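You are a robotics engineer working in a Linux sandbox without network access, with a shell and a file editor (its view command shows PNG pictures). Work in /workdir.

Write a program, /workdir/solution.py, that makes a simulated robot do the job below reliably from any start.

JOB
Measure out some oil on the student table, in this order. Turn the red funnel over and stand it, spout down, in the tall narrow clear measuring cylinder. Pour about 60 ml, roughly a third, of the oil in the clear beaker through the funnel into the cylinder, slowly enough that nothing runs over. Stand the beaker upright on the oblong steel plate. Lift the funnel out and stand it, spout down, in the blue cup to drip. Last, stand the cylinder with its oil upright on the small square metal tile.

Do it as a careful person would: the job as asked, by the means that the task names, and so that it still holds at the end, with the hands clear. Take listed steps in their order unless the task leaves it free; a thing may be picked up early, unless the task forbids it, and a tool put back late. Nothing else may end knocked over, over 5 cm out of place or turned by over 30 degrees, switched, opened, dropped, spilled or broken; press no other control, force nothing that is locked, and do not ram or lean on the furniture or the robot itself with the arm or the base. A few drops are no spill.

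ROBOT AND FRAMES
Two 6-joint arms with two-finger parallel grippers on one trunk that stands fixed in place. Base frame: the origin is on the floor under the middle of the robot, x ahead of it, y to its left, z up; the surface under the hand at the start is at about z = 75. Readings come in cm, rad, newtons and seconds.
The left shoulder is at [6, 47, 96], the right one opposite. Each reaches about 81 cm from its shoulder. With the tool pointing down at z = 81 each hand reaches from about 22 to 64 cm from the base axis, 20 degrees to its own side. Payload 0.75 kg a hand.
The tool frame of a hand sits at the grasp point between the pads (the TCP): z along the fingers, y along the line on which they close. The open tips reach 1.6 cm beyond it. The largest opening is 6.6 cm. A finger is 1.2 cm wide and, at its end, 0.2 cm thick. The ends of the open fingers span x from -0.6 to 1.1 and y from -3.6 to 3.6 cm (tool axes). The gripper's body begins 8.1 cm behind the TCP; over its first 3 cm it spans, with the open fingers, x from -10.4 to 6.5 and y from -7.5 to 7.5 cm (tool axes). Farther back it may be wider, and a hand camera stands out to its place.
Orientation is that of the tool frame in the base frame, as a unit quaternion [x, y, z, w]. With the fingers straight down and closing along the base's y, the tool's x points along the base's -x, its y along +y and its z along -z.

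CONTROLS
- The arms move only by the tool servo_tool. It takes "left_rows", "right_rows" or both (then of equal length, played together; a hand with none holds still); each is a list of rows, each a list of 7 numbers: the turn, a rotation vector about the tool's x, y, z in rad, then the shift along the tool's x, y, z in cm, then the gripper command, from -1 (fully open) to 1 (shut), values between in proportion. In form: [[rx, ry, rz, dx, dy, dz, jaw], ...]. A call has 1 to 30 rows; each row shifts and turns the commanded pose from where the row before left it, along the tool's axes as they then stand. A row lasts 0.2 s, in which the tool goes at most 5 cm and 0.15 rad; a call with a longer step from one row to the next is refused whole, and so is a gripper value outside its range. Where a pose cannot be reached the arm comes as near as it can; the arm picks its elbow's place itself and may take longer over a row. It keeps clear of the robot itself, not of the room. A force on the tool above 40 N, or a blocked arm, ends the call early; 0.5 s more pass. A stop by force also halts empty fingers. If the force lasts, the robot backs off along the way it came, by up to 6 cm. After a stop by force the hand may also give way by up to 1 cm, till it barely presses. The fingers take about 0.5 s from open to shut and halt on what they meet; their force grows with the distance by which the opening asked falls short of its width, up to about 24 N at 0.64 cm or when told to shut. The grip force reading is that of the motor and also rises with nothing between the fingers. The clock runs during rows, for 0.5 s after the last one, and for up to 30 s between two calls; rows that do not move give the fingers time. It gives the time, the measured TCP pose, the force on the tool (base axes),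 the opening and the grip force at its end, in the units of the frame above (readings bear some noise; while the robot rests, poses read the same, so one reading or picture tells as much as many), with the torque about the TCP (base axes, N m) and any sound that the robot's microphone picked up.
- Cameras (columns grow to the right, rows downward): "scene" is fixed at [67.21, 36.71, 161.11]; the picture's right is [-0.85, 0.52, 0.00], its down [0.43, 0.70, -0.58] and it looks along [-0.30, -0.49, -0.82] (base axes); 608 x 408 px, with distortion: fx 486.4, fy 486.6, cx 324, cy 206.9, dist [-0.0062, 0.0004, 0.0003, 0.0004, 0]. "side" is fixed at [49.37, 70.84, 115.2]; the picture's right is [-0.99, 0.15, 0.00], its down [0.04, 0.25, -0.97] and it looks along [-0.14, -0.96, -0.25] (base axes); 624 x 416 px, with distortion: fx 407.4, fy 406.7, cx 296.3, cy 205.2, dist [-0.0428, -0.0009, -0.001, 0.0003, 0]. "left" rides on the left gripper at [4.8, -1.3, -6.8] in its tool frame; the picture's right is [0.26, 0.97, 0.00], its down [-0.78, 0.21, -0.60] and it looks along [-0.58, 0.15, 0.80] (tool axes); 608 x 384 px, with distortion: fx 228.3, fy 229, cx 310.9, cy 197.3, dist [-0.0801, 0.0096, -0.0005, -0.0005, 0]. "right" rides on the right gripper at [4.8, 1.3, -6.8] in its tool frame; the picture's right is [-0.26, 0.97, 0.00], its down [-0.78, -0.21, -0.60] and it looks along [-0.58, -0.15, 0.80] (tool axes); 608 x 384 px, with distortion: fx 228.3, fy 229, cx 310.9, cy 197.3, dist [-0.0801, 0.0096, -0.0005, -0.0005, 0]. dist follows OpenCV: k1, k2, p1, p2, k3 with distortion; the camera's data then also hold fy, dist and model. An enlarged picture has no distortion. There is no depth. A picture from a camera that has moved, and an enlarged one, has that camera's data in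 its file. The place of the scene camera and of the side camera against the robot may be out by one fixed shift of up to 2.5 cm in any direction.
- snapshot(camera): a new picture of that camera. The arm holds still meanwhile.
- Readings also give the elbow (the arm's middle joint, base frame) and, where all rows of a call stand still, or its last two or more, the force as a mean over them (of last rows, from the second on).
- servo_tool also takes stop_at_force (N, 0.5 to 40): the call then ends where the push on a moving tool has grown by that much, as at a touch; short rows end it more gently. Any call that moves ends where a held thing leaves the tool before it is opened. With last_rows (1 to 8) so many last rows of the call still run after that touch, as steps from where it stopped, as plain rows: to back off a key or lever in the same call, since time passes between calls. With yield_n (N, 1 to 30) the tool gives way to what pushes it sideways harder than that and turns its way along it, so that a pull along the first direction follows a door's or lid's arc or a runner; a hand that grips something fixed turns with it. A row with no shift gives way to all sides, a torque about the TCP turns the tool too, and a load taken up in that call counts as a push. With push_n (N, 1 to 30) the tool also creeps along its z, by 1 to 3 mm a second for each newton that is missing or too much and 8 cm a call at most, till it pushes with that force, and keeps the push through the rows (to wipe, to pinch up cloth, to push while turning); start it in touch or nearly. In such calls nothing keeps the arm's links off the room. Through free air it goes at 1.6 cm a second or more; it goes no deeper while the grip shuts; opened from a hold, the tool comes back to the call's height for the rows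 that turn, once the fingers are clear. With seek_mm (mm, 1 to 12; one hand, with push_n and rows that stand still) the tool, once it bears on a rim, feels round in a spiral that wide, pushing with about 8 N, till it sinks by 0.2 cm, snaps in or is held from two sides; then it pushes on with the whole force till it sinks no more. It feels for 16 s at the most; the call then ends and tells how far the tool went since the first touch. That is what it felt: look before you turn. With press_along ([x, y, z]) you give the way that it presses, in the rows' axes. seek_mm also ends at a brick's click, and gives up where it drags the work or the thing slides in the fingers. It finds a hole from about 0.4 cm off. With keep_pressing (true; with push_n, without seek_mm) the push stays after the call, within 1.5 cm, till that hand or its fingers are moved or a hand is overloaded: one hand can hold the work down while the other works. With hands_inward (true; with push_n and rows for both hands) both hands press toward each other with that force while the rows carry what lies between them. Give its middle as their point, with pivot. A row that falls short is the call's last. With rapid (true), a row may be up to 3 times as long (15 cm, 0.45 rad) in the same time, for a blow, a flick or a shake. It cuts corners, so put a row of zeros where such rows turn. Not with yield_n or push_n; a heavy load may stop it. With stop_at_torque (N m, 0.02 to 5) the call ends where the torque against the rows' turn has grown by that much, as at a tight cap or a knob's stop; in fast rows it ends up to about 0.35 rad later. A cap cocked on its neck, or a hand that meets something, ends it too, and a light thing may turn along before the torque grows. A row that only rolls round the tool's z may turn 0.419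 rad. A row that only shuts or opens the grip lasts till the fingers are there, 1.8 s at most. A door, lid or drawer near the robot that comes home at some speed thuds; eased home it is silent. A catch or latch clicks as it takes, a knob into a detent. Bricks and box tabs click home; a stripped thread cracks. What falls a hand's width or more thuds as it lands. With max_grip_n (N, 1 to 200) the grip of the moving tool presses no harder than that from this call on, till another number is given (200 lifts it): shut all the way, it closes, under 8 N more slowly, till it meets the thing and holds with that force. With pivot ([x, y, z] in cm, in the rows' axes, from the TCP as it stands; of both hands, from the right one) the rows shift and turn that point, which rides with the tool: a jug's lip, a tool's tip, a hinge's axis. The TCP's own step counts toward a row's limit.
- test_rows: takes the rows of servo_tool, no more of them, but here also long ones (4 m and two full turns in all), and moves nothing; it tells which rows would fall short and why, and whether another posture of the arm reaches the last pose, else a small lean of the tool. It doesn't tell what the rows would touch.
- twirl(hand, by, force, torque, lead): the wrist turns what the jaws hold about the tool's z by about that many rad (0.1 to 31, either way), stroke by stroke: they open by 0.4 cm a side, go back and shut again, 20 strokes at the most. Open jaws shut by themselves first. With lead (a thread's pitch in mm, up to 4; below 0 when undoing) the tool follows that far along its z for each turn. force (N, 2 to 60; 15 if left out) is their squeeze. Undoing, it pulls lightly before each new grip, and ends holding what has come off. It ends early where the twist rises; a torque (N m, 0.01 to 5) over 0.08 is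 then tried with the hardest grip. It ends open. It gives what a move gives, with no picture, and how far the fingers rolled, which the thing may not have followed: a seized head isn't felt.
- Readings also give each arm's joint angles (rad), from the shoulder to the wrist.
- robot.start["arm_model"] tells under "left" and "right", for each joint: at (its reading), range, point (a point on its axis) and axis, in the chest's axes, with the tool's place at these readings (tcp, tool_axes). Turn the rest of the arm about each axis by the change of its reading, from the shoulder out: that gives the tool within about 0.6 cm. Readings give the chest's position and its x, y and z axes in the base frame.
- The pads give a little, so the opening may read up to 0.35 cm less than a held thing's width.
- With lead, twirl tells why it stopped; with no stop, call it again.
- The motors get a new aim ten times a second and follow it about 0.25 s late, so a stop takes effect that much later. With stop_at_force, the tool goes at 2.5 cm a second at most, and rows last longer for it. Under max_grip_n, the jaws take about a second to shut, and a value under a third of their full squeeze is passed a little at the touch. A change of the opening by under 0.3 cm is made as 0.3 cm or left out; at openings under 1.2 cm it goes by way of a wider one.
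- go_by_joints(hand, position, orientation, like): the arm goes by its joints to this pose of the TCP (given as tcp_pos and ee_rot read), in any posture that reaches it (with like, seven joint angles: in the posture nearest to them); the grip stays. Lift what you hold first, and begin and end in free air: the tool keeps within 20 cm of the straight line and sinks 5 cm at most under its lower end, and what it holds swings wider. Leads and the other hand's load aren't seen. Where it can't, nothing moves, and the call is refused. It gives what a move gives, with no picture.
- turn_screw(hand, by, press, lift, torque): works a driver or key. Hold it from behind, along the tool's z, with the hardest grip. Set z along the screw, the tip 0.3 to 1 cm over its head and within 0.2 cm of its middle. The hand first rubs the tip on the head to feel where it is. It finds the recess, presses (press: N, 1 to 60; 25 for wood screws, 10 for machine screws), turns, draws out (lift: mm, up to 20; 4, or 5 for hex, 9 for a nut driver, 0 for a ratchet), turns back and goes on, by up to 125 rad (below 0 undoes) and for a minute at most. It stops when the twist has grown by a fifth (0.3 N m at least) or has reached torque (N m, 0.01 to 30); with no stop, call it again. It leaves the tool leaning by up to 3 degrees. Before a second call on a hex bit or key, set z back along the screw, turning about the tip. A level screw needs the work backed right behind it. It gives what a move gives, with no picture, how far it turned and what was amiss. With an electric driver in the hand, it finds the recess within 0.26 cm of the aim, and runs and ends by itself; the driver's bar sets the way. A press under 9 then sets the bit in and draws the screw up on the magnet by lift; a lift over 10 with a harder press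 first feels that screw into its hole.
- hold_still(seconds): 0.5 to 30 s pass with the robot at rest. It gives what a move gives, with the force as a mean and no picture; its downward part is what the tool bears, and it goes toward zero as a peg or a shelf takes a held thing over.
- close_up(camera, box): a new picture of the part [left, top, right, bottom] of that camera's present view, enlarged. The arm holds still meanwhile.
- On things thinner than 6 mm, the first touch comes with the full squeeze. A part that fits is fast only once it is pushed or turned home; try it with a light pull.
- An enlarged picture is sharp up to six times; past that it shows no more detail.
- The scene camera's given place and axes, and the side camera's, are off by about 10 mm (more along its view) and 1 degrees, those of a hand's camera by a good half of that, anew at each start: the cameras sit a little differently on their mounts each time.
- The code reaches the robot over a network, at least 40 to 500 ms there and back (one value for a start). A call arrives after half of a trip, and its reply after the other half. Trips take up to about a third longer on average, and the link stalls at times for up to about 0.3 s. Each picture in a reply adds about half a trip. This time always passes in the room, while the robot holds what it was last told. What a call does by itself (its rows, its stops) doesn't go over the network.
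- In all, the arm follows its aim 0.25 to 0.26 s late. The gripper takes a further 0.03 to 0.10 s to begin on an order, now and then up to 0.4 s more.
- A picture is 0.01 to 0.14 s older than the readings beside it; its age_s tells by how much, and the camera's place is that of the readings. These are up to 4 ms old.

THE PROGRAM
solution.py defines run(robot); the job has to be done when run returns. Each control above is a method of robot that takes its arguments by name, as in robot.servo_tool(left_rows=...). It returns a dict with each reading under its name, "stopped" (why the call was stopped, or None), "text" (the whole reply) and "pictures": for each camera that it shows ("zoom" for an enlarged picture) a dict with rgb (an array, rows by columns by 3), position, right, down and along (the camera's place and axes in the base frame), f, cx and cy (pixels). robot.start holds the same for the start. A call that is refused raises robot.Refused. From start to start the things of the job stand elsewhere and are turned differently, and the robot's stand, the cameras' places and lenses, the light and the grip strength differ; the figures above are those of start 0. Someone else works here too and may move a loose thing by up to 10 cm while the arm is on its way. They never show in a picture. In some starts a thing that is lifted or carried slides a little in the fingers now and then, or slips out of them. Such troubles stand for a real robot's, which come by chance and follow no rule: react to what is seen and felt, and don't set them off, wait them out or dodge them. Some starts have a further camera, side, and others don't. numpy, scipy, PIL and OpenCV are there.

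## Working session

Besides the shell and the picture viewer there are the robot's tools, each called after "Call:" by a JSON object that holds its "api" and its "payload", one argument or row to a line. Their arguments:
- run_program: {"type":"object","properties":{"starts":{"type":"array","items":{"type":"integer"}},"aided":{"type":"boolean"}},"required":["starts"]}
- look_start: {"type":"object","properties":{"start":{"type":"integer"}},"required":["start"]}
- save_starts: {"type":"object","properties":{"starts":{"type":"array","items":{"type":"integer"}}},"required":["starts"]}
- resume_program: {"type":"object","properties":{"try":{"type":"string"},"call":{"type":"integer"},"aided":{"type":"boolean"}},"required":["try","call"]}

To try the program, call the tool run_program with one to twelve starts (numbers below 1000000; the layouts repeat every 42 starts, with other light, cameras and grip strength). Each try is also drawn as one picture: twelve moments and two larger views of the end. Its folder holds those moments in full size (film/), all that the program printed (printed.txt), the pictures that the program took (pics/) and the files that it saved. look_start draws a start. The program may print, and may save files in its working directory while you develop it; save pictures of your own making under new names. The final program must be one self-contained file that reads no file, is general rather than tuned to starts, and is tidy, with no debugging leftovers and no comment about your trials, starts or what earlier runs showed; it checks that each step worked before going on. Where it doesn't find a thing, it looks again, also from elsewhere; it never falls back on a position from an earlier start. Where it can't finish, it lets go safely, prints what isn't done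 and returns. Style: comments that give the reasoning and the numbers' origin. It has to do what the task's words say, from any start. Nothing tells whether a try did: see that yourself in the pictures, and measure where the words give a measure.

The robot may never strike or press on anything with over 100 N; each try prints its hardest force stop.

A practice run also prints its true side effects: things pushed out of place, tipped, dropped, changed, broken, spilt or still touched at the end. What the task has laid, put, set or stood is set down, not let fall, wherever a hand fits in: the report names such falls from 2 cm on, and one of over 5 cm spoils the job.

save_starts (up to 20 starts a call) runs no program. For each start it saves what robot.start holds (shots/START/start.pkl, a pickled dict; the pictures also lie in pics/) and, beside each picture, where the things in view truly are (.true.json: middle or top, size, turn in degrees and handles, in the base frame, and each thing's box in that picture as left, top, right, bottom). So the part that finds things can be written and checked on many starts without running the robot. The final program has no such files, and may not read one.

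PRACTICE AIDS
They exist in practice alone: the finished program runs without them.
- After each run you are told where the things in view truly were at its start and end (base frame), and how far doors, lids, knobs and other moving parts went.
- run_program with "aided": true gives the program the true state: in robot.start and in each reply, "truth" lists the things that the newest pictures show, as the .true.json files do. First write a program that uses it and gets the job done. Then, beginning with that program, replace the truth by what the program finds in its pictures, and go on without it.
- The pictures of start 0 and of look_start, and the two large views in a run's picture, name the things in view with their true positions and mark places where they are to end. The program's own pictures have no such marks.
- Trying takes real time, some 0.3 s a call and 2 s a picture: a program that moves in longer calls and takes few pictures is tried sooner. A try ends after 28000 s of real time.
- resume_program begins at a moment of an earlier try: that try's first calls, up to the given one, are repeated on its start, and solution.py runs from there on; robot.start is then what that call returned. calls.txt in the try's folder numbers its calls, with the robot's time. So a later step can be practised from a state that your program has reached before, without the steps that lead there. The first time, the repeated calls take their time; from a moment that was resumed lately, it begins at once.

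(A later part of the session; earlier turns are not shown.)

```bash
cd /workdir; cat src/p1_geometry* src/p2_arm*
```

```text
import collections
import contextlib
import functools
import itertools

import cv2
import numpy as np
from scipy.sparse.csgraph import dijkstra
from scipy.spatial.transform import Rotation


class Trouble(Exception):
    """A step cannot be done as things stand."""


# ---------------------------------------------------------------------------
# Poses and arm kinematics.  Lengths are in cm, angles in rad.  A pose is a
# 4 x 4 matrix, and all helpers also take stacks of them.
# ---------------------------------------------------------------------------

X, Y, Z = 0, 1, 2
UP = np.array([0.0, 0.0, 1.0])


def shift(x=0.0, y=0.0, z=0.0):
    x, y, z = np.broadcast_arrays(x, y, z)
    T = np.tile(np.eye(4), x.shape + (1, 1))
    T[..., 0, 3], T[..., 1, 3], T[..., 2, 3] = x, y, z
    return T


def at(point):
    return shift(*np.moveaxis(np.asarray(point, float), -1, 0))


def turn(axis, angle):
    T = np.tile(np.eye(4), np.shape(angle) + (1, 1))
    i, j = (axis + 1) % 3, (axis + 2) % 3
    T[..., i, i] = T[..., j, j] = np.cos(angle)
    T[..., j, i] = np.sin(angle)
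    T[..., i, j] = -np.sin(angle)
    return T


def invert(T):
    out = np.zeros_like(T)
    out[..., :3, :3] = np.swapaxes(T[..., :3, :3], -1, -2)
    out[..., :3, 3] = -(out[..., :3, :3] @ T[..., :3, 3:])[..., 0]
    out[..., 3, 3] = 1
    return out


def apply(T, points):
    return points @ np.swapaxes(T[..., :3, :3], -1, -2) + T[..., None, :3, 3]


def to_pose(v):
    """Pose from six numbers: a shift and a rotation vector."""
    v = np.asarray(v, float)
    T = at(v[..., :3])
    T[..., :3, :3] = Rotation.from_rotvec(v[..., 3:].reshape(-1, 3)).as_matrix().reshape(v.shape[:-1] + (3, 3))
    return T


def to_six(T):
    spin = Rotation.from_matrix(T[..., :3, :3].reshape(-1, 3, 3)).as_rotvec()
    return np.concatenate([T[..., :3, 3], spin.reshape(T.shape[:-2] + (3,))], -1)


def length(v):
    return np.sqrt(np.sum(np.square(v), -1))


def unit(v):
    return v / np.maximum(length(v), 1e-9)[..., None]


def wrap(angle):
    return (angle + np.pi) % (2 * np.pi) - np.pi


def bearing(v):
    return np.arctan2(v[..., 1], v[..., 0])


def in_parts(function, stack, size=60):
    """Applies the function to a long stack a part at a time, to save memory."""
    return np.concatenate([function(part) for part in np.array_split(stack, 1 + len(stack) // size)])


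def aim(heading, dip):
    """Tool axes with the fingers along that heading, dipping that much, closing level, camera below."""
    return turn(Z, heading) @ turn(Y, np.pi / 2 + np.asarray(dip))


# Link lengths and joint ranges as in robot.start["arm_model"]; the upper arm has a 6 cm crank.
HANDS = ("left", "right")
OTHER = {"left": "right", "right": "left"}
SIDE = {"left": 1, "right": -1}
SHOULDER = {hand: np.array([6.0, 47.0 * SIDE[hand], 96.0]) for hand in HANDS}
UPPER_ARM, FOREARM, HAND_LENGTH, CRANK = 30.594, 30.0, 19.97, np.arctan2(6, 30)
# The ranges less about 0.13, the room that calibration and sag need.  The wrist bend stops at
# 1.85, since near its upper end the hand meets the forearm.
JOINT_LOW = np.array([-2.9, -1.6, 0.4, -2.92, -1.70, -2.92])
JOINT_HIGH = np.array([2.9, 1.16, 2.95, 2.92, 1.85, 2.92])
# The straighter the elbow, the larger the force that the joints' friction is taken for.  Under
# about 0.75 it can pass the 40 N at which the arm stops, so postures keep over this where they can.
EASY_ELBOW = 0.95


def links(hand, q):
    """Poses of the elbow, the wrist and the tool for the six joint angles q."""
    q = np.moveaxis(np.asarray(q, float), -1, 0)
    sign = -SIDE[hand]
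    elbow = at(SHOULDER[hand]) @ turn(Z, sign * q[0]) @ turn(Y, q[1] + CRANK) @ shift(z=UPPER_ARM)
    wrist = elbow @ turn(Y, q[2] - CRANK) @ shift(z=FOREARM) @ turn(Z, sign * q[3])
    return elbow, wrist, wrist @ turn(Y, q[4]) @ turn(Z, sign * q[5]) @ shift(z=HAND_LENGTH)


def forward(hand, q):
    return links(hand, q)[2]


def inverse(hand, T, bend):
    """Elbow-up joint angles for the tool pose T with the wrist bent to the side bend (+1 or -1); NaN if too far."""
    sign = -SIDE[hand]
    wrist = T[..., :3, 3] - HAND_LENGTH * T[..., :3, 2] - SHOULDER[hand]
    cos = (length(wrist) ** 2 - UPPER_ARM ** 2 - FOREARM ** 2) / (2 * UPPER_ARM * FOREARM)
    elbow = np.arccos(np.clip(cos, -1, 1))
    lean = (np.arctan2(length(wrist[..., :2]), wrist[..., 2])
            - np.arctan2(FOREARM * np.sin(elbow), UPPER_ARM + FOREARM * np.cos(elbow)))
    W = invert(turn(Z, bearing(wrist)) @ turn(Y, lean + elbow)) @ T
    q = np.stack([sign * bearing(wrist), lean - CRANK, elbow + CRANK,
                  sign * np.arctan2(bend * W[..., 1, 2], bend * W[..., 0, 2]),
                  bend * np.arccos(np.clip(W[..., 2, 2], -1, 1)),
                  sign * np.arctan2(bend * W[..., 2, 1], -bend * W[..., 2, 0])], -1)
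    return np.where((np.abs(cos) < 1)[..., None], q, np.nan)


def joint_room(q):
    """How far the worst joint is from the end of its range; negative outside it or out of reach."""
    return np.nan_to_num(np.minimum(q - JOINT_LOW, JOINT_HIGH - q).min(-1), nan=-1.0)


# ---------------------------------------------------------------------------
# Driving an arm
# ---------------------------------------------------------------------------

FULL_OPENING = 6.6
# The soft joints stay behind their command by a part that grows with the weight they bear and by
# a part from friction, against the way they last moved.  Both were fitted to commanded less
# measured angles (rad; the load is in units of 30 cm of lever on the forearm's weight).
SAG = np.array([0.0, 0.011, 0.007, 0.017, 0.010, 0.0])
FRICTION = np.array([0.0035, 0.007, 0.008, 0.004, 0.0045, 0.004])
FRICTION_PER_LOAD = np.array([0.0, 0.0065, 0.001, 0.0, 0.0, 0.0])
# Joint travel in one 0.2 s row at full pace; with it the tool stays under 5 cm and 0.15 rad a row.
ROW_TRAVEL = np.array([0.06, 0.06, 0.07, 0.12, 0.12, 0.14])


def weight_load(hand, q):
    """The slope of the arm's potential energy along each joint."""
    def energy(q):
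        elbow, wrist, tool = links(hand, q)
        return (0.6 * elbow[..., 2, 3] + wrist[..., 2, 3] + 12 * tool[..., 2, 2] - tool[..., 2, 0]) / 30
    return (energy(q[..., None, :] + 1e-4 * np.eye(6)) - energy(q)[..., None]) / 1e-4


class Arm:
    """Makes one arm follow paths given in joint readings.

    Both arms share the latest readings, since a soft arm creeps by up to 1 cm while the other works.
    """

    def __init__(self, robot, hand, readings):
        self.robot, self.hand, self.readings = robot, hand, readings
        self.goal = self.q              # where the readings should be
        self.command = self.q           # what the motors are told for that
        self.play = np.zeros(6)         # the side of its friction band each joint is on, -1 to 1
        self.trim = np.zeros(6)         # what the lag model misses at present, as with a load
        self.jaw = -1.0

    @property
    def q(self):
        return np.delete(np.array(self.readings[self.hand + "_joint angles"], float), 2)  # the third is a dummy

    @property
    def opening(self):
        return self.readings[self.hand + "_gripper_width"]

    def jump(self, q):
        """Goes to q by the robot's own joint move, which also makes the commanded pose known."""
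        T = forward(self.hand, q)
        self.readings.update(self.robot.go_by_joints(
            hand=self.hand, position=T[:3, 3].tolist(), like=np.insert(q, 2, 0.0).tolist(),
            orientation=Rotation.from_matrix(T[:3, :3]).as_quat().tolist()))
        self.command, self.goal = np.array(q, float), self.q
        self.play, self.trim = np.zeros(6), np.zeros(6)

    def send(self, commands, jaw):
        """Plays joint commands as rows, with these jaw values."""
        commands = np.column_stack([np.vstack([self.command, commands]), np.append(self.jaw, jaw + 0 * commands[:, 0])])
        while True:
            poses = forward(self.hand, commands[:, :6])
            steps = to_six(invert(poses[:-1]) @ poses[1:])
            long = np.flatnonzero((length(steps[:, :3]) > 4.9) | (length(steps[:, 3:]) > 0.147))
            if not len(long):
                break
            commands = np.insert(commands, long + 1, (commands[long] + commands[long + 1]) / 2, 0)
        rows = np.column_stack([steps[:, 3:], steps[:, :3], commands[1:, 6]])
        for part in np.array_split(np.arange(len(rows)), np.ceil(len(rows) / 30)):
            reply = self.robot.servo_tool(**{self.hand + "_rows": rows[part].tolist()})
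            self.readings.update(reply)
            self.command, self.jaw = commands[part[-1] + 1, :6], rows[part[-1], 6]
            # With the wrist straight its two rolls can stand in for each other, so they count less there.
            roll = min(abs(self.command[4]) / 0.8, 1.0)
            if reply["stopped"] or np.abs((self.q - self.command) * [1, 1, 1, roll, 1, roll]).max() > 0.2:
                self.jump(self.q)
                raise Trouble(f"the {self.hand} arm was stopped ({reply['stopped'] or 'it fell short'})")

    def follow(self, path, pace=1.0):
        """Moves through the joint angles in path, from rest to rest; pace 1 is about 20 cm/s at the most."""
        path = np.vstack([self.goal, path])
        moves = to_six(invert(forward(self.hand, path[:-1])) @ forward(self.hand, path[1:]))
        rows = np.max([np.abs(np.diff(path, axis=0) / ROW_TRAVEL).max(1),
                       length(moves[:, :3]) / 4.0, length(moves[:, 3:]) / 0.12], axis=0)
        clock = np.concatenate([[0], np.cumsum(rows + 1e-9)]) / pace
        # The robot rests between calls, so each call eases in and out, which takes 1.5 times the rows.
        calls = int(np.ceil(clock[-1] / 18))
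        count = int(np.ceil(1.5 * clock[-1] / calls)) + 1
        ease = np.arange(1, count + 1) / count
        ease = ease ** 2 * (3 - 2 * ease)
        for call in range(calls):
            times = (call + ease) * clock[-1] / calls
            goals = np.column_stack([np.interp(times, clock, joint) for joint in path.T])
            commands = []
            for goal, load in zip(goals, weight_load(self.hand, goals)):
                # A joint that turns back has crossed its band after 0.004 rad; one that stands keeps its side.
                self.play = np.clip(self.play + (goal - self.goal) / 0.002, -1, 1)
                self.goal = goal
                friction = FRICTION + FRICTION_PER_LOAD * np.abs(load)
                commands.append(goal + SAG * load + friction * self.play + self.trim)
            self.send(np.array(commands), self.jaw)

    def miss(self):
        """How far the tool rests from its goal, in cm; 0.1 rad counts as 1 cm."""
        error = to_six(invert(forward(self.hand, self.q)) @ forward(self.hand, self.goal))
        return length(error[:3]) + 10 * length(error[3:])

    def settle(self, within=0.2):
        """Trims away what is left of the lag.  Only for free air: against a contact it would press."""
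        for _ in range(3):
            if self.miss() < within:
                return
            goal, error = self.goal, self.goal - self.q
            # Joints that fell short need more trim; those that overshot also cross their band.
            self.trim = np.clip(self.trim + 0.8 * error, -0.04, 0.04)
            self.goal = goal - np.where(np.abs(error) > 0.002, error, 0)
            self.follow(goal[None], 0.3)

    def grip(self, opening, rows):
        """Brings the fingers to that opening over so many rows; 0 shuts them on what they meet."""
        jaws = np.linspace(self.jaw, 1 - 2 * opening / FULL_OPENING, rows + 1)[1:]
        jaws = np.concatenate([jaws, jaws[-1:], jaws[-1:]])
        self.send(np.tile(self.command, (len(jaws), 1)), jaws)
```

```bash
cd /workdir; cat src/p3_shapes*
```

```text
# ---------------------------------------------------------------------------
# The things and the robot as shapes.  Sizes were measured on enlarged pictures.
# A thing's origin is the middle of its foot (the funnel's: of its mouth), z along its axis.
# ---------------------------------------------------------------------------

TABLE = 75.0
# Round things as (height, radius) along their axis.
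PROFILE = {
    "funnel": np.array([[0.0, 5.73], [0.63, 5.68], [7.25, 0.8], [12.45, 0.57]]),
    "cylinder": np.array([[0.0, 2.33], [17.0, 2.57]]),
    "beaker": np.array([[0.0, 2.95], [9.0, 3.28]]),
    "cup": np.array([[0.0, 3.25], [9.0, 3.52]]),
}
# Flat things as half length, half width and thickness.
SLAB = {"plate": (7.0, 3.5, 1.2), "tile": (3.2, 3.2, 0.9)}
THINGS = (*PROFILE, *SLAB)
GLASSES = ("cylinder", "beaker")
WALL, FLOOR = 0.15, 0.25  # thickness of the glass
# The funnel comes to rest where its cone is as wide as the vessel's inner rim: its mouth is then this high.
FUNNEL_REST = {"cylinder": 22.05, "cup": 12.85}
TAB_MIDDLE = 6.8  # the funnel's 2 x 2 cm tab lies in the plane of its mouth

# Each kind of outline is an edge in one mix of red, green and blue, higher inside the thing.  The
# "red" and "grey" mixes are zero on the orange wood, lit or shaded, so shadows make no edges in them.
MIXES = {"red": (1.0, -1.4, 0.0), "blue": (-0.6, 0.0, 0.6), "grey": (-1.0, 0.0, 1.7), "black": (-0.15, -0.15, -0.15)}
# Glass and oil draw whatever lies behind them toward a colour, as measured across their edges.
# With it goes the weight of hue against lightness: glass mostly pales the wood, oil darkens it.
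HAZES = {"glass": ((112, 110, 106), 1.5), "oil": ((108, 92, 62), 0.3)}
TINTS = (*MIXES, *HAZES)
TINT = {name: index for index, name in enumerate(TINTS)}


def radius(name, height):
    return np.interp(height, *PROFILE[name].T)


def ring(r, z, angles):
    """Points on a circle about the axis, with their tangents."""
    cos, sin = np.cos(angles), np.sin(angles)
    return np.stack([r * cos, r * sin, z + 0 * cos], -1), np.stack([-sin, cos, 0 * cos], -1)


def frustum_outline(low, high, eye, counts, tint):
    """The outline of a cut cone seen from eye, with so many points on its low rim, each flank and its high rim.

    Gives points, directions (the inside lies to their right in the picture), tints and whether
    each point is on the outline.
    """
    (z0, r0), (z1, r1) = low, high
    toward = bearing(eye)[..., None]
    graze = ((r0 + (r1 - r0) * (eye[..., 2] - z0) / (z1 - z0)) / np.maximum(length(eye[..., :2]), 1e-6))[..., None]
    parts = []
    for side in (1, -1):
        angle = toward + side * np.arccos(np.clip(graze, -1, 1))
        a, b = ring(r0, z0, angle)[0], ring(r1, z1, angle)[0]
        points = a + ((np.arange(counts[1]) + 0.5) / max(counts[1], 1))[:, None] * (b - a)
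        parts.append((points, -side * unit(b - a) + 0 * points, (np.abs(graze) < 1) & (points[..., 0] < np.inf)))
    for z, r, count, outward in ((z0, r0, counts[0], -1), (z1, r1, counts[2], 1)):
        angles = 2 * np.pi * (np.arange(count) + 0.5) / max(count, 1)
        points, tangents = ring(r, z, toward + angles)
        end_seen = (eye[..., 2:] - z) * outward > 0
        parts.append((points, tangents * np.where(end_seen, -outward, outward)[..., None],
                      (np.cos(angles) > graze) != end_seen))
    points, directions, shown = (np.concatenate(p, eye.ndim - 1) for p in zip(*parts))
    return points, directions, np.full(shown.shape, TINT[tint]), shown


def polyline_outline(corners, counts, eye, tint):
    """Outline points along straight edges, for the same use as frustum_outline."""
    points, directions = [], []
    for a, b, count in zip(corners[:-1], corners[1:], counts):
        points.append(a + ((np.arange(count) + 1) / (count + 1))[:, None] * (b - a))
        directions.append(np.tile(unit(b - a), (count, 1)))
    points, directions = np.vstack(points), np.vstack(directions)
    shape = eye.shape[:-1] + points.shape
    return (np.broadcast_to(points, shape), np.broadcast_to(directions, shape),
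            np.full(shape[:-1], TINT[tint]), np.ones(shape[:-1], bool))


def finger_outline(opening, eye):
    """The edges of both V-shaped fingers that their own camera sees, in the tool frame."""
    parts = []
    for side in (1, -1):
        y = opening / 2
        corners = np.array([[-1.88, y + 0.44, -2.9], [-0.29, y, 1.6], [0.66, y, 1.6],
                            [0.67, y + 0.25, 1.6], [1.40, y + 1.71, -1.9]]) * [1, side, 1]
        parts.append(polyline_outline(corners[::side], [16, 4, 0, 16][::side], eye, "black"))
    return parts


def outline(name, eye, fill=0.0, density=1.0):
    """The outline of a thing seen from eye (in the thing's frame); fill is the height of its oil."""
    def counts(*numbers):
        return [int(np.ceil(n * density)) for n in numbers]

    if name == "fingers":
        parts = finger_outline(fill, eye)
    elif name in SLAB:
        a, b, top = SLAB[name]
        # The edges are rounded, so the top face seems to end a little below the top.
        corners = np.array([[a, b, 0], [a, -b, 0], [-a, -b, 0], [-a, b, 0], [a, b, 0]]) + (top - 0.13) * UP
        parts = [polyline_outline(corners, counts(10, 16 if a > b else 10) * 2, eye, "grey")]
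    elif name == "funnel":
        mouth, band, neck, tip = PROFILE[name]
        parts = [frustum_outline(mouth, band, eye, counts(44, 0, 44), "red"),
                 frustum_outline(band, neck, eye, counts(0, 12, 0), "red"),
                 frustum_outline(neck, tip, eye, counts(0, 8, 6), "red")]
    elif name == "cup":
        parts = [frustum_outline(*PROFILE[name], eye, counts(28, 12, 28), "blue")]
    else:
        # Low down it is the inside of a glass that shows most clearly.
        bottom, level = ((z, radius(name, z) - WALL) for z in (FLOOR, fill))
        rim = PROFILE[name][-1]
        parts = [frustum_outline(bottom, rim, eye, counts(24, 20, 24), "glass")] if fill < 1 else [
            frustum_outline(bottom, level, eye, counts(28, 2 * fill, 20), "oil"),
            frustum_outline((fill, radius(name, fill)), rim, eye, counts(0, rim[0] - fill, 20), "glass")]
    return tuple(np.concatenate(p, eye.ndim - 1) for p in zip(*parts))


def gripper_spheres(opening):
    """Spheres (x, y, z, radius) that cover a hand, in its tool frame; the first ten are the fingers."""
    y = opening / 2
    finger = np.array([[0.15, y + 0.15, 1.2, 0.55], [0.1, y + 0.55, 0.0, 0.95], [-0.1, y + 1.1, -2.0, 1.5],
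                       [-0.25, y + 1.7, -4.5, 2.2], [0.0, y + 2.0, -7.0, 2.5]])
    rail = [[0.0, y, -10.0, 2.5] for y in (-5.5, -1.8, 1.8, 5.5)]
    rest = [[4.6, -1.3, -8.5, 2.1], [4.6, 1.3, -8.5, 2.1], [-8.0, 0.0, -11.5, 3.3], [-4.0, 0.0, -11.5, 3.3],
            [0.0, 0.0, -13.5, 3.7], [0.0, 0.0, -17.0, 3.7]]
    return np.vstack([finger, finger * [1, -1, 1, 1], rail, rest])


def moved_spheres(T, spheres):
    centres = apply(T, spheres[:, :3])
    return np.concatenate([centres, np.broadcast_to(spheres[:, 3:], centres.shape[:-1] + (1,))], -1)


def arm_spheres(hand, q, opening):
    """Spheres that cover the hand, the forearm and the upper arm, in the base frame."""
    elbow, wrist, tool = links(hand, q)
    forearm = np.array([[0, 0, -z, 3.8] for z in np.linspace(0, FOREARM, 7)])
    upper = np.array([[0, 0, -z, 5.0] for z in np.linspace(6, UPPER_ARM, 4)])
    return np.concatenate([moved_spheres(tool, gripper_spheres(opening)), moved_spheres(wrist, forearm),
                           moved_spheres(elbow, upper)], -2)


def distance_to(name, points):
    """About how far points (in the thing's frame) lie outside it, as if it were solid."""
    if name in SLAB:
        a, b, top = SLAB[name]
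        out = np.abs(points - top / 2 * UP) - [a, b, top / 2]
        return length(np.maximum(out, 0)) + np.minimum(out.max(-1), 0)
    z, profile = points[..., 2], PROFILE[name]
    side = length(points[..., :2]) - radius(name, z)
    if name == "funnel":
        side = side * 0.81  # the cosine of the cone's 36 degrees
    end = np.maximum(-z, z - profile[-1, 0])
    return np.hypot(np.maximum(side, 0), np.maximum(end, 0)) + np.minimum(np.maximum(side, end), 0)


def behind_fingers(eye, points, opening):
    """Whether a hand's own fingers, two wedges that widen backward, hide points from its camera (tool frame)."""
    rays = points - eye
    steps = np.minimum(np.linspace(3, 13, 41), length(rays)[..., None])
    x, y, z = np.moveaxis(eye + unit(rays)[..., None, :] * steps[..., None], -1, 0)
    back, out = 1.6 - z, np.abs(y) - opening / 2
    return ((back > -0.15) & (x > -0.45 - 0.354 * back) & (x < 0.85 + 0.22 * back)
            & (out > -0.12 + 0.097 * back) & (out < 0.45 + 0.5 * back)).any(-1)


def behind_spheres(points, eyes, spheres):
    """Whether spheres hide each of the points from each of the eyes."""
    rays, centres = eyes[..., None, :] - points, spheres[:, :3] - points[:, None]
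    along = np.einsum("...pi,psi->...ps", unit(rays), centres)
    nearest = np.clip(along, 0, length(rays)[..., None])
    return (np.sum(centres ** 2, -1) - 2 * along * nearest + nearest ** 2 < spheres[:, 3] ** 2).any(-1)


def gap_between(a, b):
    """The least distance between the spheres b and each set of spheres in the stack a."""
    squares = np.sum(a[..., :3] ** 2, -1)[..., None] + np.sum(b[:, :3] ** 2, -1) - 2 * a[..., :3] @ b[:, :3].T
    return (np.sqrt(np.maximum(squares, 0)) - a[..., 3:] - b[:, 3]).min((-1, -2))


LEVELS = np.arange(FLOOR, 9.0, 0.02)


def volumes(name):
    """The millilitres in an upright vessel at each of LEVELS."""
    return 0.02 * np.cumsum(np.pi * (radius(name, LEVELS) - WALL) ** 2)


def beaker_holds(tilt):
    """The millilitres that stay in the beaker at this tilt: each slice keeps a segment of its circle."""
    r = radius("beaker", LEVELS) - WALL
    cut = np.arccos(np.clip((r[-1] - (9.0 - LEVELS) / np.tan(np.maximum(tilt, 1e-3))[..., None]) / r, -1, 1))
    return 0.02 * np.sum(r ** 2 * (cut - np.sin(cut) * np.cos(cut)), -1)
```

```bash
cd /workdir; sed -n 1,260p src/p4_vision*
```

```text
# ---------------------------------------------------------------------------
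# Seeing: outlines are fitted to edges in the hand cameras' pictures
# ---------------------------------------------------------------------------

def camera_pose(picture):
    u, _, v = np.linalg.svd(np.column_stack([picture["right"], picture["down"], picture["along"]]))
    T = at(picture["position"])
    T[:3, :3] = u @ v
    return T


def sample(image, pixels):
    """Values of a picture at pixel positions (any shape, two numbers each), interpolated."""
    flat = pixels.reshape(-1, pixels.shape[-2], 2).astype(np.float32)
    values = cv2.remap(image, flat[..., 0], flat[..., 1], cv2.INTER_LINEAR, borderMode=cv2.BORDER_CONSTANT)
    return values.reshape(pixels.shape[:-1] + image.shape[2:])


def shades(rgb, weight):
    """Colours as their lightness and, with this weight, two hues that a shadow leaves alone."""
    light = rgb.mean(-1, keepdims=True)
    return np.concatenate([light, rgb @ np.float32([[1, 0.5], [0, -1], [-1, 0.5]]) * (130 * weight / (light + 20))], -1)


def rung(value, ratio):
    """The nearest power of ratio, so that filtered pictures can be used again."""
    return ratio ** round(np.log(value) / np.log(ratio))


class View:
    """A picture from a hand's camera, with the readings that belong to it."""

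    # Change of tint per pixel, as a share of the local brightness, that counts as a clear edge;
    # the grain of the wood and of the cameras stays under a third of it.
    CLEAR_EDGE = 0.045

    def __init__(self, hand, picture, q, openings, mount):
        self.hand, self.q, self.openings = hand, q, openings
        # The arm may have crept a little since its joints were read; the picture's own pose tells.
        self.creep = invert(forward(hand, q[hand])) @ camera_pose(picture) @ invert(mount)
        self.focal = np.array([picture["f"], picture.get("fy", picture["f"])])
        self.centre = np.array([picture["cx"], picture["cy"]])
        self.distortion = picture.get("dist", np.zeros(5))
        self.rgb = np.asarray(picture["rgb"], np.float32)
        self.brightness = cv2.GaussianBlur(self.rgb.mean(2), (0, 0), 4) + 30
        black = cv2.GaussianBlur(self.rgb.max(2), (0, 0), 1) < 42
        self.clear = 1 - cv2.dilate(black.astype(np.float32), np.ones((3, 3)))

    def project(self, points):
        """Pixels of points given in the camera's frame."""
        xy = points[..., :2] / np.maximum(points[..., 2:], 0.1)
        x, y = xy[..., 0], xy[..., 1]
        r2 = np.minimum(x * x + y * y, 4.0)
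        k1, k2, p1, p2, k3 = self.distortion
        gain = 1 + r2 * (k1 + r2 * (k2 + r2 * k3))
        return np.stack([x * gain + 2 * p1 * x * y + p2 * (r2 + 2 * x * x),
                         y * gain + 2 * p2 * x * y + p1 * (r2 + 2 * y * y)], -1) * self.focal + self.centre

    def inside(self, pixels):
        return np.all((pixels > 3) & (pixels < np.array(self.rgb.shape[1::-1]) - 4), -1)

    def trace(self, T, points, directions):
        """Pixels and inward normals of an outline whose thing has the pose T in the camera's frame."""
        pixels = self.project(apply(T, points))
        along = unit(self.project(apply(T, points + 0.01 * directions)) - pixels)
        return pixels, np.stack([-along[..., 1], along[..., 0]], -1)

    def gradient(self, tint, scale):
        """Slope of a tint over the picture, for edges that many pixels wide, in units of a clear edge."""
        name, rgb = TINTS[tint], cv2.GaussianBlur(self.rgb, (0, 0), 0.9 * scale)
        if name in MIXES:
            value, clear = rgb @ np.float32(MIXES[name]), self.CLEAR_EDGE * self.brightness
        else:
            # Glass halves the distance to its colour, so an edge is judged by that distance.
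            colour, weight = HAZES[name]
            distance = length(shades(rgb, weight) - shades(np.float32(colour), weight))
            value, clear = -distance, 2 * self.CLEAR_EDGE * (distance + 40)
        return np.dstack([cv2.Sobel(value, -1, *way) * (scale / 8 / clear) for way in ((1, 0), (0, 1))])

    @functools.lru_cache(maxsize=20)
    def edge_field(self, tint, blur):
        """Edge directions, weak and strong edges counted alike, spread over blur pixels."""
        slope = self.gradient(tint, 1.0)
        # Each edge is scaled by its own peak, so a strong one gets no wider than a weak one.
        field = slope / np.maximum(cv2.dilate(length(slope), np.ones((7, 7))), 1)[..., None]
        if tint != TINT["black"]:
            field = field * self.clear[..., None]
        return cv2.GaussianBlur(field, (0, 0), blur) * np.float32(np.hypot(1, blur / 1.4))

    def support(self, pixels, normals, tints, blur):
        """For each outline point, about 1 where an edge of its tint runs the right way through it."""
        total = np.zeros(pixels.shape[:-1], np.float32)
        tints = tints.reshape(-1, tints.shape[-1])[0]
        for tint in np.unique(tints):
            of = tints == tint
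            field = self.edge_field(tint, rung(blur, 1.5))
            total[..., of] = np.sum(sample(field, pixels[..., of, :]) * normals[..., of, :], -1)
        return total

    def nearest_edges(self, pixels, normals, tints, reach, scale):
        """Offsets along the normals to the best edge within reach, and whether there is one, in units of scale pixels."""
        steps, normals = np.arange(-reach - 1, reach + 1.01, 0.5), scale * normals
        lines = pixels[:, None] + steps[:, None] * normals[:, None]
        aside = np.stack([normals[:, 1], -normals[:, 0]], -1)[:, None]
        slope = np.zeros(lines.shape)
        for tint in np.unique(tints):
            of = tints == tint
            gradient = self.gradient(tint, rung(scale, 1.4))
            slope[of] = np.mean([sample(gradient, (lines + k * aside)[of]) for k in (-1.5, 0, 1.5)], 0)
        across = np.sum(slope * normals[:, None], -1) / scale
        before, here, after = across[:, :-2], across[:, 1:-1], across[:, 2:]
        # An edge is a peak of the slope that runs within 35 degrees of the outline.
        peak = (here >= before) & (here > after) & (here > 0.35) & (here > 0.82 * length(slope[:, 1:-1]))
        merit = peak * np.sqrt(np.abs(here)) * np.exp(-0.5 * (steps[1:-1] / reach) ** 2)
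        best = np.arange(len(pixels)), merit.argmax(1)
        bend = np.minimum(before[best] - 2 * here[best] + after[best], -1e-9)
        return steps[1:-1][best[1]] + np.clip(0.25 * (before[best] - after[best]) / bend, -0.5, 0.5), peak[best]


class Fit:
    """The pose of one thing in one picture, from a guess T (camera frame) with the covariance spread."""

    def __init__(self, view, name, fill, T, spread, in_sight):
        self.view, self.name, self.fill, self.guess, self.in_sight = view, name, fill, T, in_sight
        self.change, self.spread = np.zeros(6), spread
        self.seen = self.matched = 0
        self.share = 0.0  # of the outline, the part in sight
        if self.place():
            self.search(spread)
            self.refine(spread)

    @property
    def quality(self):
        """Of the outline in sight, the part that lies on edges."""
        return self.matched / (self.seen + 4)

    @property
    def good(self):
        """On the thing the quality is about 0.8; on bare wood or another thing it stays under 0.5."""
        return self.share > 0.25 and self.quality > 0.5

    def place(self):
        """Lays the outline at the present estimate; False if too little of it is in sight."""
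        T = self.guess @ to_pose(self.change)
        points, directions, tints, shown = outline(self.name, invert(T)[:3, 3], self.fill)
        pixels, normals = self.view.trace(T, points, directions)
        seen, shown = self.in_sight(T, points, shown)
        seen &= self.view.inside(pixels)
        self.seen, self.share = int(seen.sum()), seen.sum() / max(shown.sum(), 1)
        points, self.pixels, self.normals, self.tints = points[seen], pixels[seen], normals[seen], tints[seen]
        if self.seen < 12:
            return False
        nudged = self.guess @ to_pose(self.change + 1e-4 * np.eye(6))
        self.motion = np.moveaxis(self.view.project(apply(nudged, points)) - self.pixels, 0, -1) / 1e-4
        self.across = np.einsum("ni,nij->nj", self.normals, self.motion)
        # The pale wood outshines the edge of a glass, which is seen about 0.7 pixels too far in.
        self.pixels += 0.7 * self.normals * (self.tints == TINT["glass"])[:, None]
        # The shapes are true to about 0.7 mm; seen from near that is more than a pixel.
        self.tolerance = max(1.0, 0.07 * self.view.focal[0] / np.median(apply(T, points)[:, 2]))
        if self.name in GLASSES:  # their edges are soft and double
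            self.tolerance *= 1.4
        return True

    def search(self, prior):
        """Tries poses all over the guess's spread on blurred edges, narrowing down round by round."""
        draws = np.random.default_rng(0).standard_normal((1500, 6))
        draws[0] = 0
        spread, stiffness = prior, np.linalg.inv(prior)
        for _ in range(4):
            scatter = np.sqrt(np.mean(np.sum(self.across @ spread * self.across, 1)))
            if scatter < self.tolerance:
                return
            blur = max(1.0, scatter / 6)
            steps = 1.3 * draws @ np.linalg.cholesky(spread).T
            pixels = self.pixels + np.einsum("nij,kj->kni", self.motion, steps)
            changes = self.change + steps
            score = self.view.support(pixels, self.normals, self.tints, blur).clip(-0.3, 1).mean(1)
            self.change = changes[np.argmax(score - 0.008 * np.sum(changes @ stiffness * changes, 1))]
            spread = np.linalg.inv(np.linalg.inv(spread) + self.across.T @ self.across / (self.seen * blur ** 2))
            if not self.place():
                return

    def refine(self, prior):
        """Draws the outline onto the nearest edges by robust least squares."""
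        stiffness = np.linalg.inv(prior)
        for reach in (4.0, 3.0, 2.0, 2.0):
            if not self.place():
                self.matched = 0
                return
            offsets, found = self.view.nearest_edges(self.pixels, self.normals, self.tints, reach, self.tolerance)
            offsets = offsets * self.tolerance
            step = np.zeros(6)
            for _ in range(3):
                misses = (offsets - self.across @ step) / self.tolerance
                # Neighbouring points share their errors, so six of them count as one of half a tolerance.
                weights = found / (1 + (3 * misses / reach) ** 2) / (6 * (0.5 * self.tolerance) ** 2)
                self.spread = np.linalg.inv(stiffness + self.across.T * weights @ self.across)
                step = self.spread @ (self.across.T @ (weights * offsets) - stiffness @ self.change)
            self.change = self.change + step
        self.hits = found & (np.abs(offsets - self.across @ step) < 1.3 * self.tolerance)
        self.matched = int(self.hits.sum())


def absent(fits):
    """Whether these fits show that a thing has gone: none finds it, and one has its place in plain sight."""
    return not any(fit.good for fit in fits) and any(fit.share > 0.6 and fit.quality < 0.35 for fit in fits)


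# A doubt about a thing's pose is a matrix whose rows are the ways it may be off, as in to_pose.
# These are for 1 cm of doubt about its place: if it stands upright on a level top, and if it is free.
STANDING = np.diag([1.0, 1.0, 0.03, 0.003, 0.003, 0.15])
LOOSE = np.diag([1.0, 1.0, 1.0, 0.16, 0.16, 0.01])
SURE = np.zeros((6, 6))


class World:
    """What is known of the arms' errors and of where the things are, as one Kalman filter.

    The hands truly lie up to 6 degrees from where they are read.  Steady offsets of the joints and
    of the arm's foot explain that to about 2 mm; the rest ("slack") changes with the posture.  Every
    outline that is fitted improves these together with the camera mounts and the things' poses.
    """

    SLACK = np.array([0.002, 0.003, 0.003, 0.005, 0.005, 0.005])
    DOUBT = {"joints": [0.012, 0.012, 0.015, 0.045, 0.045, 0.045], "slack": SLACK, "foot": [0.5, 0.5, 0.4],
             "mount": [0.4, 0.4, 0.7, 0.008, 0.008, 0.008]}

    TAB_ANGLES = np.radians(np.arange(0, 360, 7.5))

    def __init__(self, mounts):
        self.mounts = mounts
        self.index, doubts = {}, []
        for key, doubt in [((hand, part), doubt) for hand in HANDS for part, doubt in self.DOUBT.items()] \
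                + [(name, np.ones(6)) for name in THINGS]:
            self.index[key] = np.arange(len(doubts), len(doubts) + len(doubt))
            doubts.extend(doubt)
        self.x, self.P = np.zeros(len(doubts)), np.diag(np.square(doubts))
        self.q = {}        # the joint readings that the slack belongs to
        self.anchor = {}   # each thing's pose in the base frame or its holder's, which x then changes
        self.holder = {}
        self.lost = set(THINGS)  # things that have to be looked for
        self.fill = {"beaker": 6.0, "cylinder": 0.0}  # the height of the oil
        self.tab_votes = np.zeros(len(self.TAB_ANGLES))

    # -- poses for a state x (or a stack of states) --

    def offsets(self, hand, x=None):
        x = self.x if x is None else x
        return x[..., self.index[hand, "joints"]] + x[..., self.index[hand, "slack"]]

    def foot(self, hand):
        return self.x[self.index[hand, "foot"]]

    def tool(self, hand, x=None, view=None):
        x = self.x if x is None else x
        q = (self.q if view is None else view.q)[hand]
        T = at(x[..., self.index[hand, "foot"]]) @ forward(hand, q + self.offsets(hand, x))
```

```bash
cd /workdir; sed -n 260,500p src/p4_vision*
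```

```text
        T = at(x[..., self.index[hand, "foot"]]) @ forward(hand, q + self.offsets(hand, x))
        return T @ view.creep if view is not None and view.hand == hand else T

    def camera(self, view, x=None):
        x = self.x if x is None else x
        return self.tool(view.hand, x, view) @ self.mounts[view.hand] @ to_pose(x[..., self.index[view.hand, "mount"]])

    def pose(self, name, x=None, view=None):
        x = self.x if x is None else x
        if name == "fingers":
            return self.tool(view.hand, x, view)
        T = self.anchor[name] @ to_pose(x[..., self.index[name]])
        return self.tool(self.holder[name], x, view) @ T if name in self.holder else T

    def place(self, name):
        return self.pose(name)[:3, 3]

    def in_hand(self, name):
        return self.anchor[name] @ to_pose(self.x[self.index[name]])

    def sliding(self, name):
        """The doubt about a held thing for a slide of 1 cm along the pads, which may also turn it between them."""
        T = self.in_hand(name)
        # The pads stay on a diameter of a glass, so that can move far only along its own axis.
        along, turning = (0.15, 0.1) if name in GLASSES else (1.0, 0.16)
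        ways = to_pose(1e-4 * np.diag([along, 0.1, along, 0.02, turning, 0.02]))
        return np.vstack([to_six(invert(T) @ ways @ T) / 1e-4, [0, 0, 1 - along, 0, 0, 0]])

    def linearise(self, pose_of):
        """A pose that depends on the state, and how it changes with it (in its own frame)."""
        T = pose_of(self.x)
        return T, to_six(invert(T) @ pose_of(self.x + 1e-5 * np.eye(len(self.x)))).T / 1e-5

    # -- changes --

    def arm_at(self, hand, q):
        """Takes new readings; the farther the arm has gone, the less of its slack is still known."""
        keep = np.exp(-np.abs(q - self.q.get(hand, q)).max() / 0.5)
        i = self.index[hand, "slack"]
        self.x[i] *= keep
        self.P[i] *= keep
        self.P[:, i] *= keep
        self.P[i, i] += (1 - keep ** 2) * self.SLACK ** 2
        self.q[hand] = q

    def put(self, name, T, doubt):
        """Starts a thing afresh at the pose T."""
        i = self.index[name]
        self.anchor[name], self.x[i], self.P[i], self.P[:, i] = T, 0, 0, 0
        self.holder.pop(name, None)
        self.loosen(name, doubt)

    def loosen(self, name, doubt):
        self.P[np.ix_(self.index[name], self.index[name])] += doubt.T @ doubt

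    def hand_over(self, name, hand):
        """From now on the thing moves with that hand, or with none."""
        def pose_of(x):
            return self.pose(name, x) if hand is None else invert(self.tool(hand, x)) @ self.pose(name, x)
        i, F = self.index[name], np.eye(len(self.x))
        self.anchor[name], F[i] = self.linearise(pose_of)
        self.x[i], self.P = 0, F @ self.P @ F.T
        self.holder.pop(name, None)
        if hand is not None:
            self.holder[name] = hand

    # -- pictures --

    def sight_test(self, view, name, own_gap=-0.1):
        """A function that tells which outline points of the thing nothing hides in this view."""
        camera, other = self.camera(view), OTHER[view.hand]
        to_tool = invert(self.tool(view.hand, view=view)) @ camera
        arm = arm_spheres(other, view.q[other] + self.offsets(other), view.openings[other])
        arm = moved_spheres(invert(camera) @ at(self.foot(other)), arm + [0, 0, 0, 0.2])
        solids = [(n, invert(self.pose(n, view=view)) @ camera) for n in PROFILE
                  if n in self.anchor and n not in (name, "cylinder")]

        def in_sight(T, points, shown):
            if name == "fingers":
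                return shown.copy(), shown
            points = apply(T, points)
            far, rays = length(points)[:, None], unit(points)

            def along(distances, frame):
                return apply(frame, rays[:, None] * distances[..., None])

            if name == "funnel":  # where red lies before or behind red there is no edge
                shown = shown & (distance_to(name, along(far + np.linspace(-12, 12, 49), invert(T))).min(1) > own_gap)
            seen = shown & ~behind_spheres(points, np.zeros(3), arm)
            for solid, frame in solids:
                middle = rays @ apply(invert(frame), 5 * UP[None])[0]
                distances = np.minimum(middle[:, None] + np.linspace(-8, 8, 25), far)
                seen &= distance_to(solid, along(distances, frame)).min(1) > 0.1
            return seen & ~behind_fingers(to_tool[:3, 3], apply(to_tool, points), view.openings[view.hand]), shown
        return in_sight

    def fit(self, view, name, doubt=SURE):
        """Fits the thing in this view, allowing for that much more doubt about its pose than the filter has."""
        T, H = self.linearise(lambda x: invert(self.camera(view, x)) @ self.pose(name, x, view))
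        spread = H @ self.P @ H.T + doubt.T @ doubt + 1e-8 * np.eye(6)
        fill = view.openings[view.hand] if name == "fingers" else self.fill.get(name, 0.0)
        fit = Fit(view, name, fill, T, spread, self.sight_test(view, name))
        fit.H, fit.prior, fit.doubt = H, spread, doubt
        return fit

    def accept(self, fit):
        if fit.doubt is not SURE:
            self.loosen(fit.name, fit.doubt)
        # The fit's spread is the prior's narrowed by the picture, and its change answers to both.
        told = np.linalg.inv(fit.spread) - np.linalg.inv(fit.prior)
        gain = self.P @ fit.H.T @ np.linalg.inv(np.eye(6) + told @ fit.H @ self.P @ fit.H.T)
        self.x = self.x + gain @ np.linalg.solve(fit.spread, fit.change)
        self.P = self.P - gain @ told @ fit.H @ self.P
        self.P = (self.P + self.P.T) / 2

    def doubts(self, name):
        """How much a thing may have moved since it was last seen, from the likeliest case on."""
        if name in self.holder:
            return [slide * self.sliding(name) for slide in (0.12, 0.5, 1.5, 3.5)]
        if name == "funnel" and self.pose(name)[2, 2] < 0.9:
            return [0.12 * LOOSE, 0.5 * LOOSE]  # anywhere but on its mouth it may rock
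        return [0.06 * STANDING, 0.6 * STANDING]

    def sight(self, views, name):
        """Fits a thing in one or two views with the least doubt that explains them, and learns from the good fits.

        Clutter behind a glass can feign a slide in one view, so a larger doubt has to do clearly better over both.
        """
        x, P, doubts, best = self.x, self.P, self.doubts(name), None
        for doubt, order in itertools.product(doubts, itertools.permutations(views)):
            self.x, self.P, fits = x, P.copy(), []
            for view, allowed in zip(order, (doubt, doubts[0])):
                fits.append(self.fit(view, name, allowed))
                if fits[-1].good:
                    self.accept(fits[-1])
            matched = sum(fit.matched for fit in fits)
            quality = matched / (sum(fit.seen for fit in fits) + 4)
            if best is None or matched > best[0] + 4 and quality > best[1] + 0.12:
                best = matched, quality, fits, self.x, self.P
            if best[1] > 0.75 or max(fit.share for fit in best[2]) < 0.25:
                break
        fits, self.x, self.P = best[2:]
        for fit in fits:
            if fit.good and name == "funnel":
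                self.vote_on_tab(fit.view)
        return fits

    def support(self, views, name, poses, blur, density):
        """For each of many poses of a thing, the mean support for its outline over the views that show it."""
        total, weights = 0.0, 0.0
        for view in views:
            T = invert(self.camera(view)) @ poses
            points, directions, tints, shown = outline(name, invert(T)[:, :3, 3], self.fill.get(name, 0.0), density)
            pixels, normals = view.trace(T, points, directions)
            weight = shown * sample(view.clear, pixels) / shown.sum(1, keepdims=True)
            total += np.sum(view.support(pixels, normals, tints, blur).clip(-0.3, 1) * weight, 1)
            weights += weight.sum(1)
        return total / (weights + 0.2 + 0.1 * len(views))

    def candidates(self, views, name, fallen=False):
        """The likeliest resting poses of a thing, with their support, best first; fallen: the funnel on its side."""
        places = shift(*np.mgrid[20:82:1.0, -42:46:1.0].reshape(2, -1), TABLE)  # all that the arms can reach
        free = np.ones(len(places), bool)
        for other in set(self.anchor) - set(self.holder) - {name}:
            distance = distance_to(other, apply(invert(self.pose(other)), places[:, :3, 3]))
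            if (other in SLAB) == (name in SLAB):
                free &= distance > 2
            elif other in SLAB:
                places[distance < 0.1, 2, 3] += SLAB[other][2]
        # On its side the funnel rests on its rim and its tip, with its axis 22.5 degrees off level.
        rest = shift(z=5.29) @ turn(Y, np.radians(112.5)) if fallen else np.eye(4)
        yaws = np.arange(0, 360, 15) if fallen else {"plate": np.arange(0, 180, 12), "tile": np.arange(0, 90, 15)}.get(name, [0])
        places, turns = places[free], turn(Z, np.radians(yaws))
        support = np.array([in_parts(lambda poses: self.support(views, name, poses, 2.2, 0.35), places @ T @ rest, 1000)
                            for T in turns])
        poses, support = places @ turns[support.argmax(0)], support.max(0)
        steps = np.arange(-0.75, 0.8, 0.25)
        nudges = np.array([shift(dx, dy) @ turn(Z, yaw) @ rest for dx in steps for dy in steps
                           for yaw in (steps / 6 if len(yaws) > 1 else [0.0])])
        found = []
        for _ in range(4):
            best = poses[support.argmax()]
            support[length(poses[:, :3, 3] - best[:3, 3]) < 3] = -1
            fine = self.support(views, name, best @ nudges, 1.0, 1.0)
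            found.append((fine.max(), best @ nudges[fine.argmax()]))
        return sorted(found, key=lambda candidate: -candidate[0])

    def gauge_beaker(self, views, spread):
        """Finds how high the oil stands in the beaker, within spread of the height assumed so far."""
        fills, qualities = self.fill["beaker"] + np.linspace(-spread, spread, 13), []
        for self.fill["beaker"] in fills:
            qualities.append(np.mean([self.fit(view, "beaker").quality for view in views]))
        # A range of heights fits about equally well; its middle is taken.
        self.fill["beaker"] = np.average(fills, weights=np.exp(40 * np.array(qualities)))

    def vote_on_tab(self, view):
        """Notes where around the funnel's mouth there is red beyond the rim, and where there is none."""
        T = invert(self.camera(view)) @ self.pose("funnel", view=view)
        if abs(unit(invert(T)[:3, 3])[2]) < 0.3:  # seen edge on, the tab is too thin to show
            return
        points = ring(TAB_MIDDLE + 0.2, 0.1, self.TAB_ANGLES)[0]
        pixels = view.project(apply(T, points))
        seen = self.sight_test(view, "funnel", 0.4)(T, points, view.inside(pixels))[0]
        colours = sample(view.rgb, pixels[None])[0]
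        self.tab_votes += seen * np.where(colours[:, 0] > 1.9 * colours[:, 1] + 8, 1, -1)

    def tab_places(self):
        """The angles about the funnel's axis at which its tab may be."""
        best = self.tab_votes.max()
        return self.TAB_ANGLES[self.tab_votes >= (0.5 * best if best > 0 else best)]


def oil_level(world, before, view, known):
    """The height of the oil in the cylinder, from what has changed since the picture before, when it was known.

    Seen from above, a level splits the cylinder's picture into the oil's side, the oil's top and
    unchanged glass; the best split is the level.
    """
    eye = (invert(world.pose("cylinder")) @ world.camera(view))[:3, 3]
    heights, angles = np.arange(FLOOR, 14.0, 0.05)[:, None], bearing(eye) + np.linspace(-1.1, 1.1, 31)
    front = ring(radius("cylinder", heights) - WALL, heights, angles)[0]
    rays = front - eye
    # A ray that enters the round wall leaves it again after a chord, at this height.
    back = heights - 2 * rays[..., 2] * np.sum(front[..., :2] * rays[..., :2], -1) / np.sum(rays[..., :2] ** 2, -1)
    seen, colours = (back > known) | (known <= FLOOR), []
    for picture in (before, view):  # each has its own exposure and, as the arm creeps, its own pose
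        pixels = picture.project(apply(invert(world.camera(picture)) @ world.pose("cylinder"), front))
        logs = np.log(cv2.GaussianBlur(picture.rgb + 20, (0, 0), 2))
        colours.append(sample(logs, pixels) - np.median(logs[::4, ::4], (0, 1)))
        seen &= picture.inside(pixels)
    # The oil's side turns the picture orange and its top turns it dark: the colours' logarithms fall by
    # 0.3 to 0.7.  Grain and moving shadows change them by about 0.1, so a part counts from 0.2 on.
    change = np.clip(colours[1] - colours[0], -0.7, 0.1)

    def score(level):
        parts = seen & (heights < level), seen & (heights >= level) & (back < level)
        return sum(np.sum(change[part].sum(0) ** 2) / (part.sum() + 30) - 0.2 ** 2 * part.sum() for part in parts)
    level = max(LEVELS[LEVELS >= known], key=score, default=known)
    return level if score(level) > 20 else known
```

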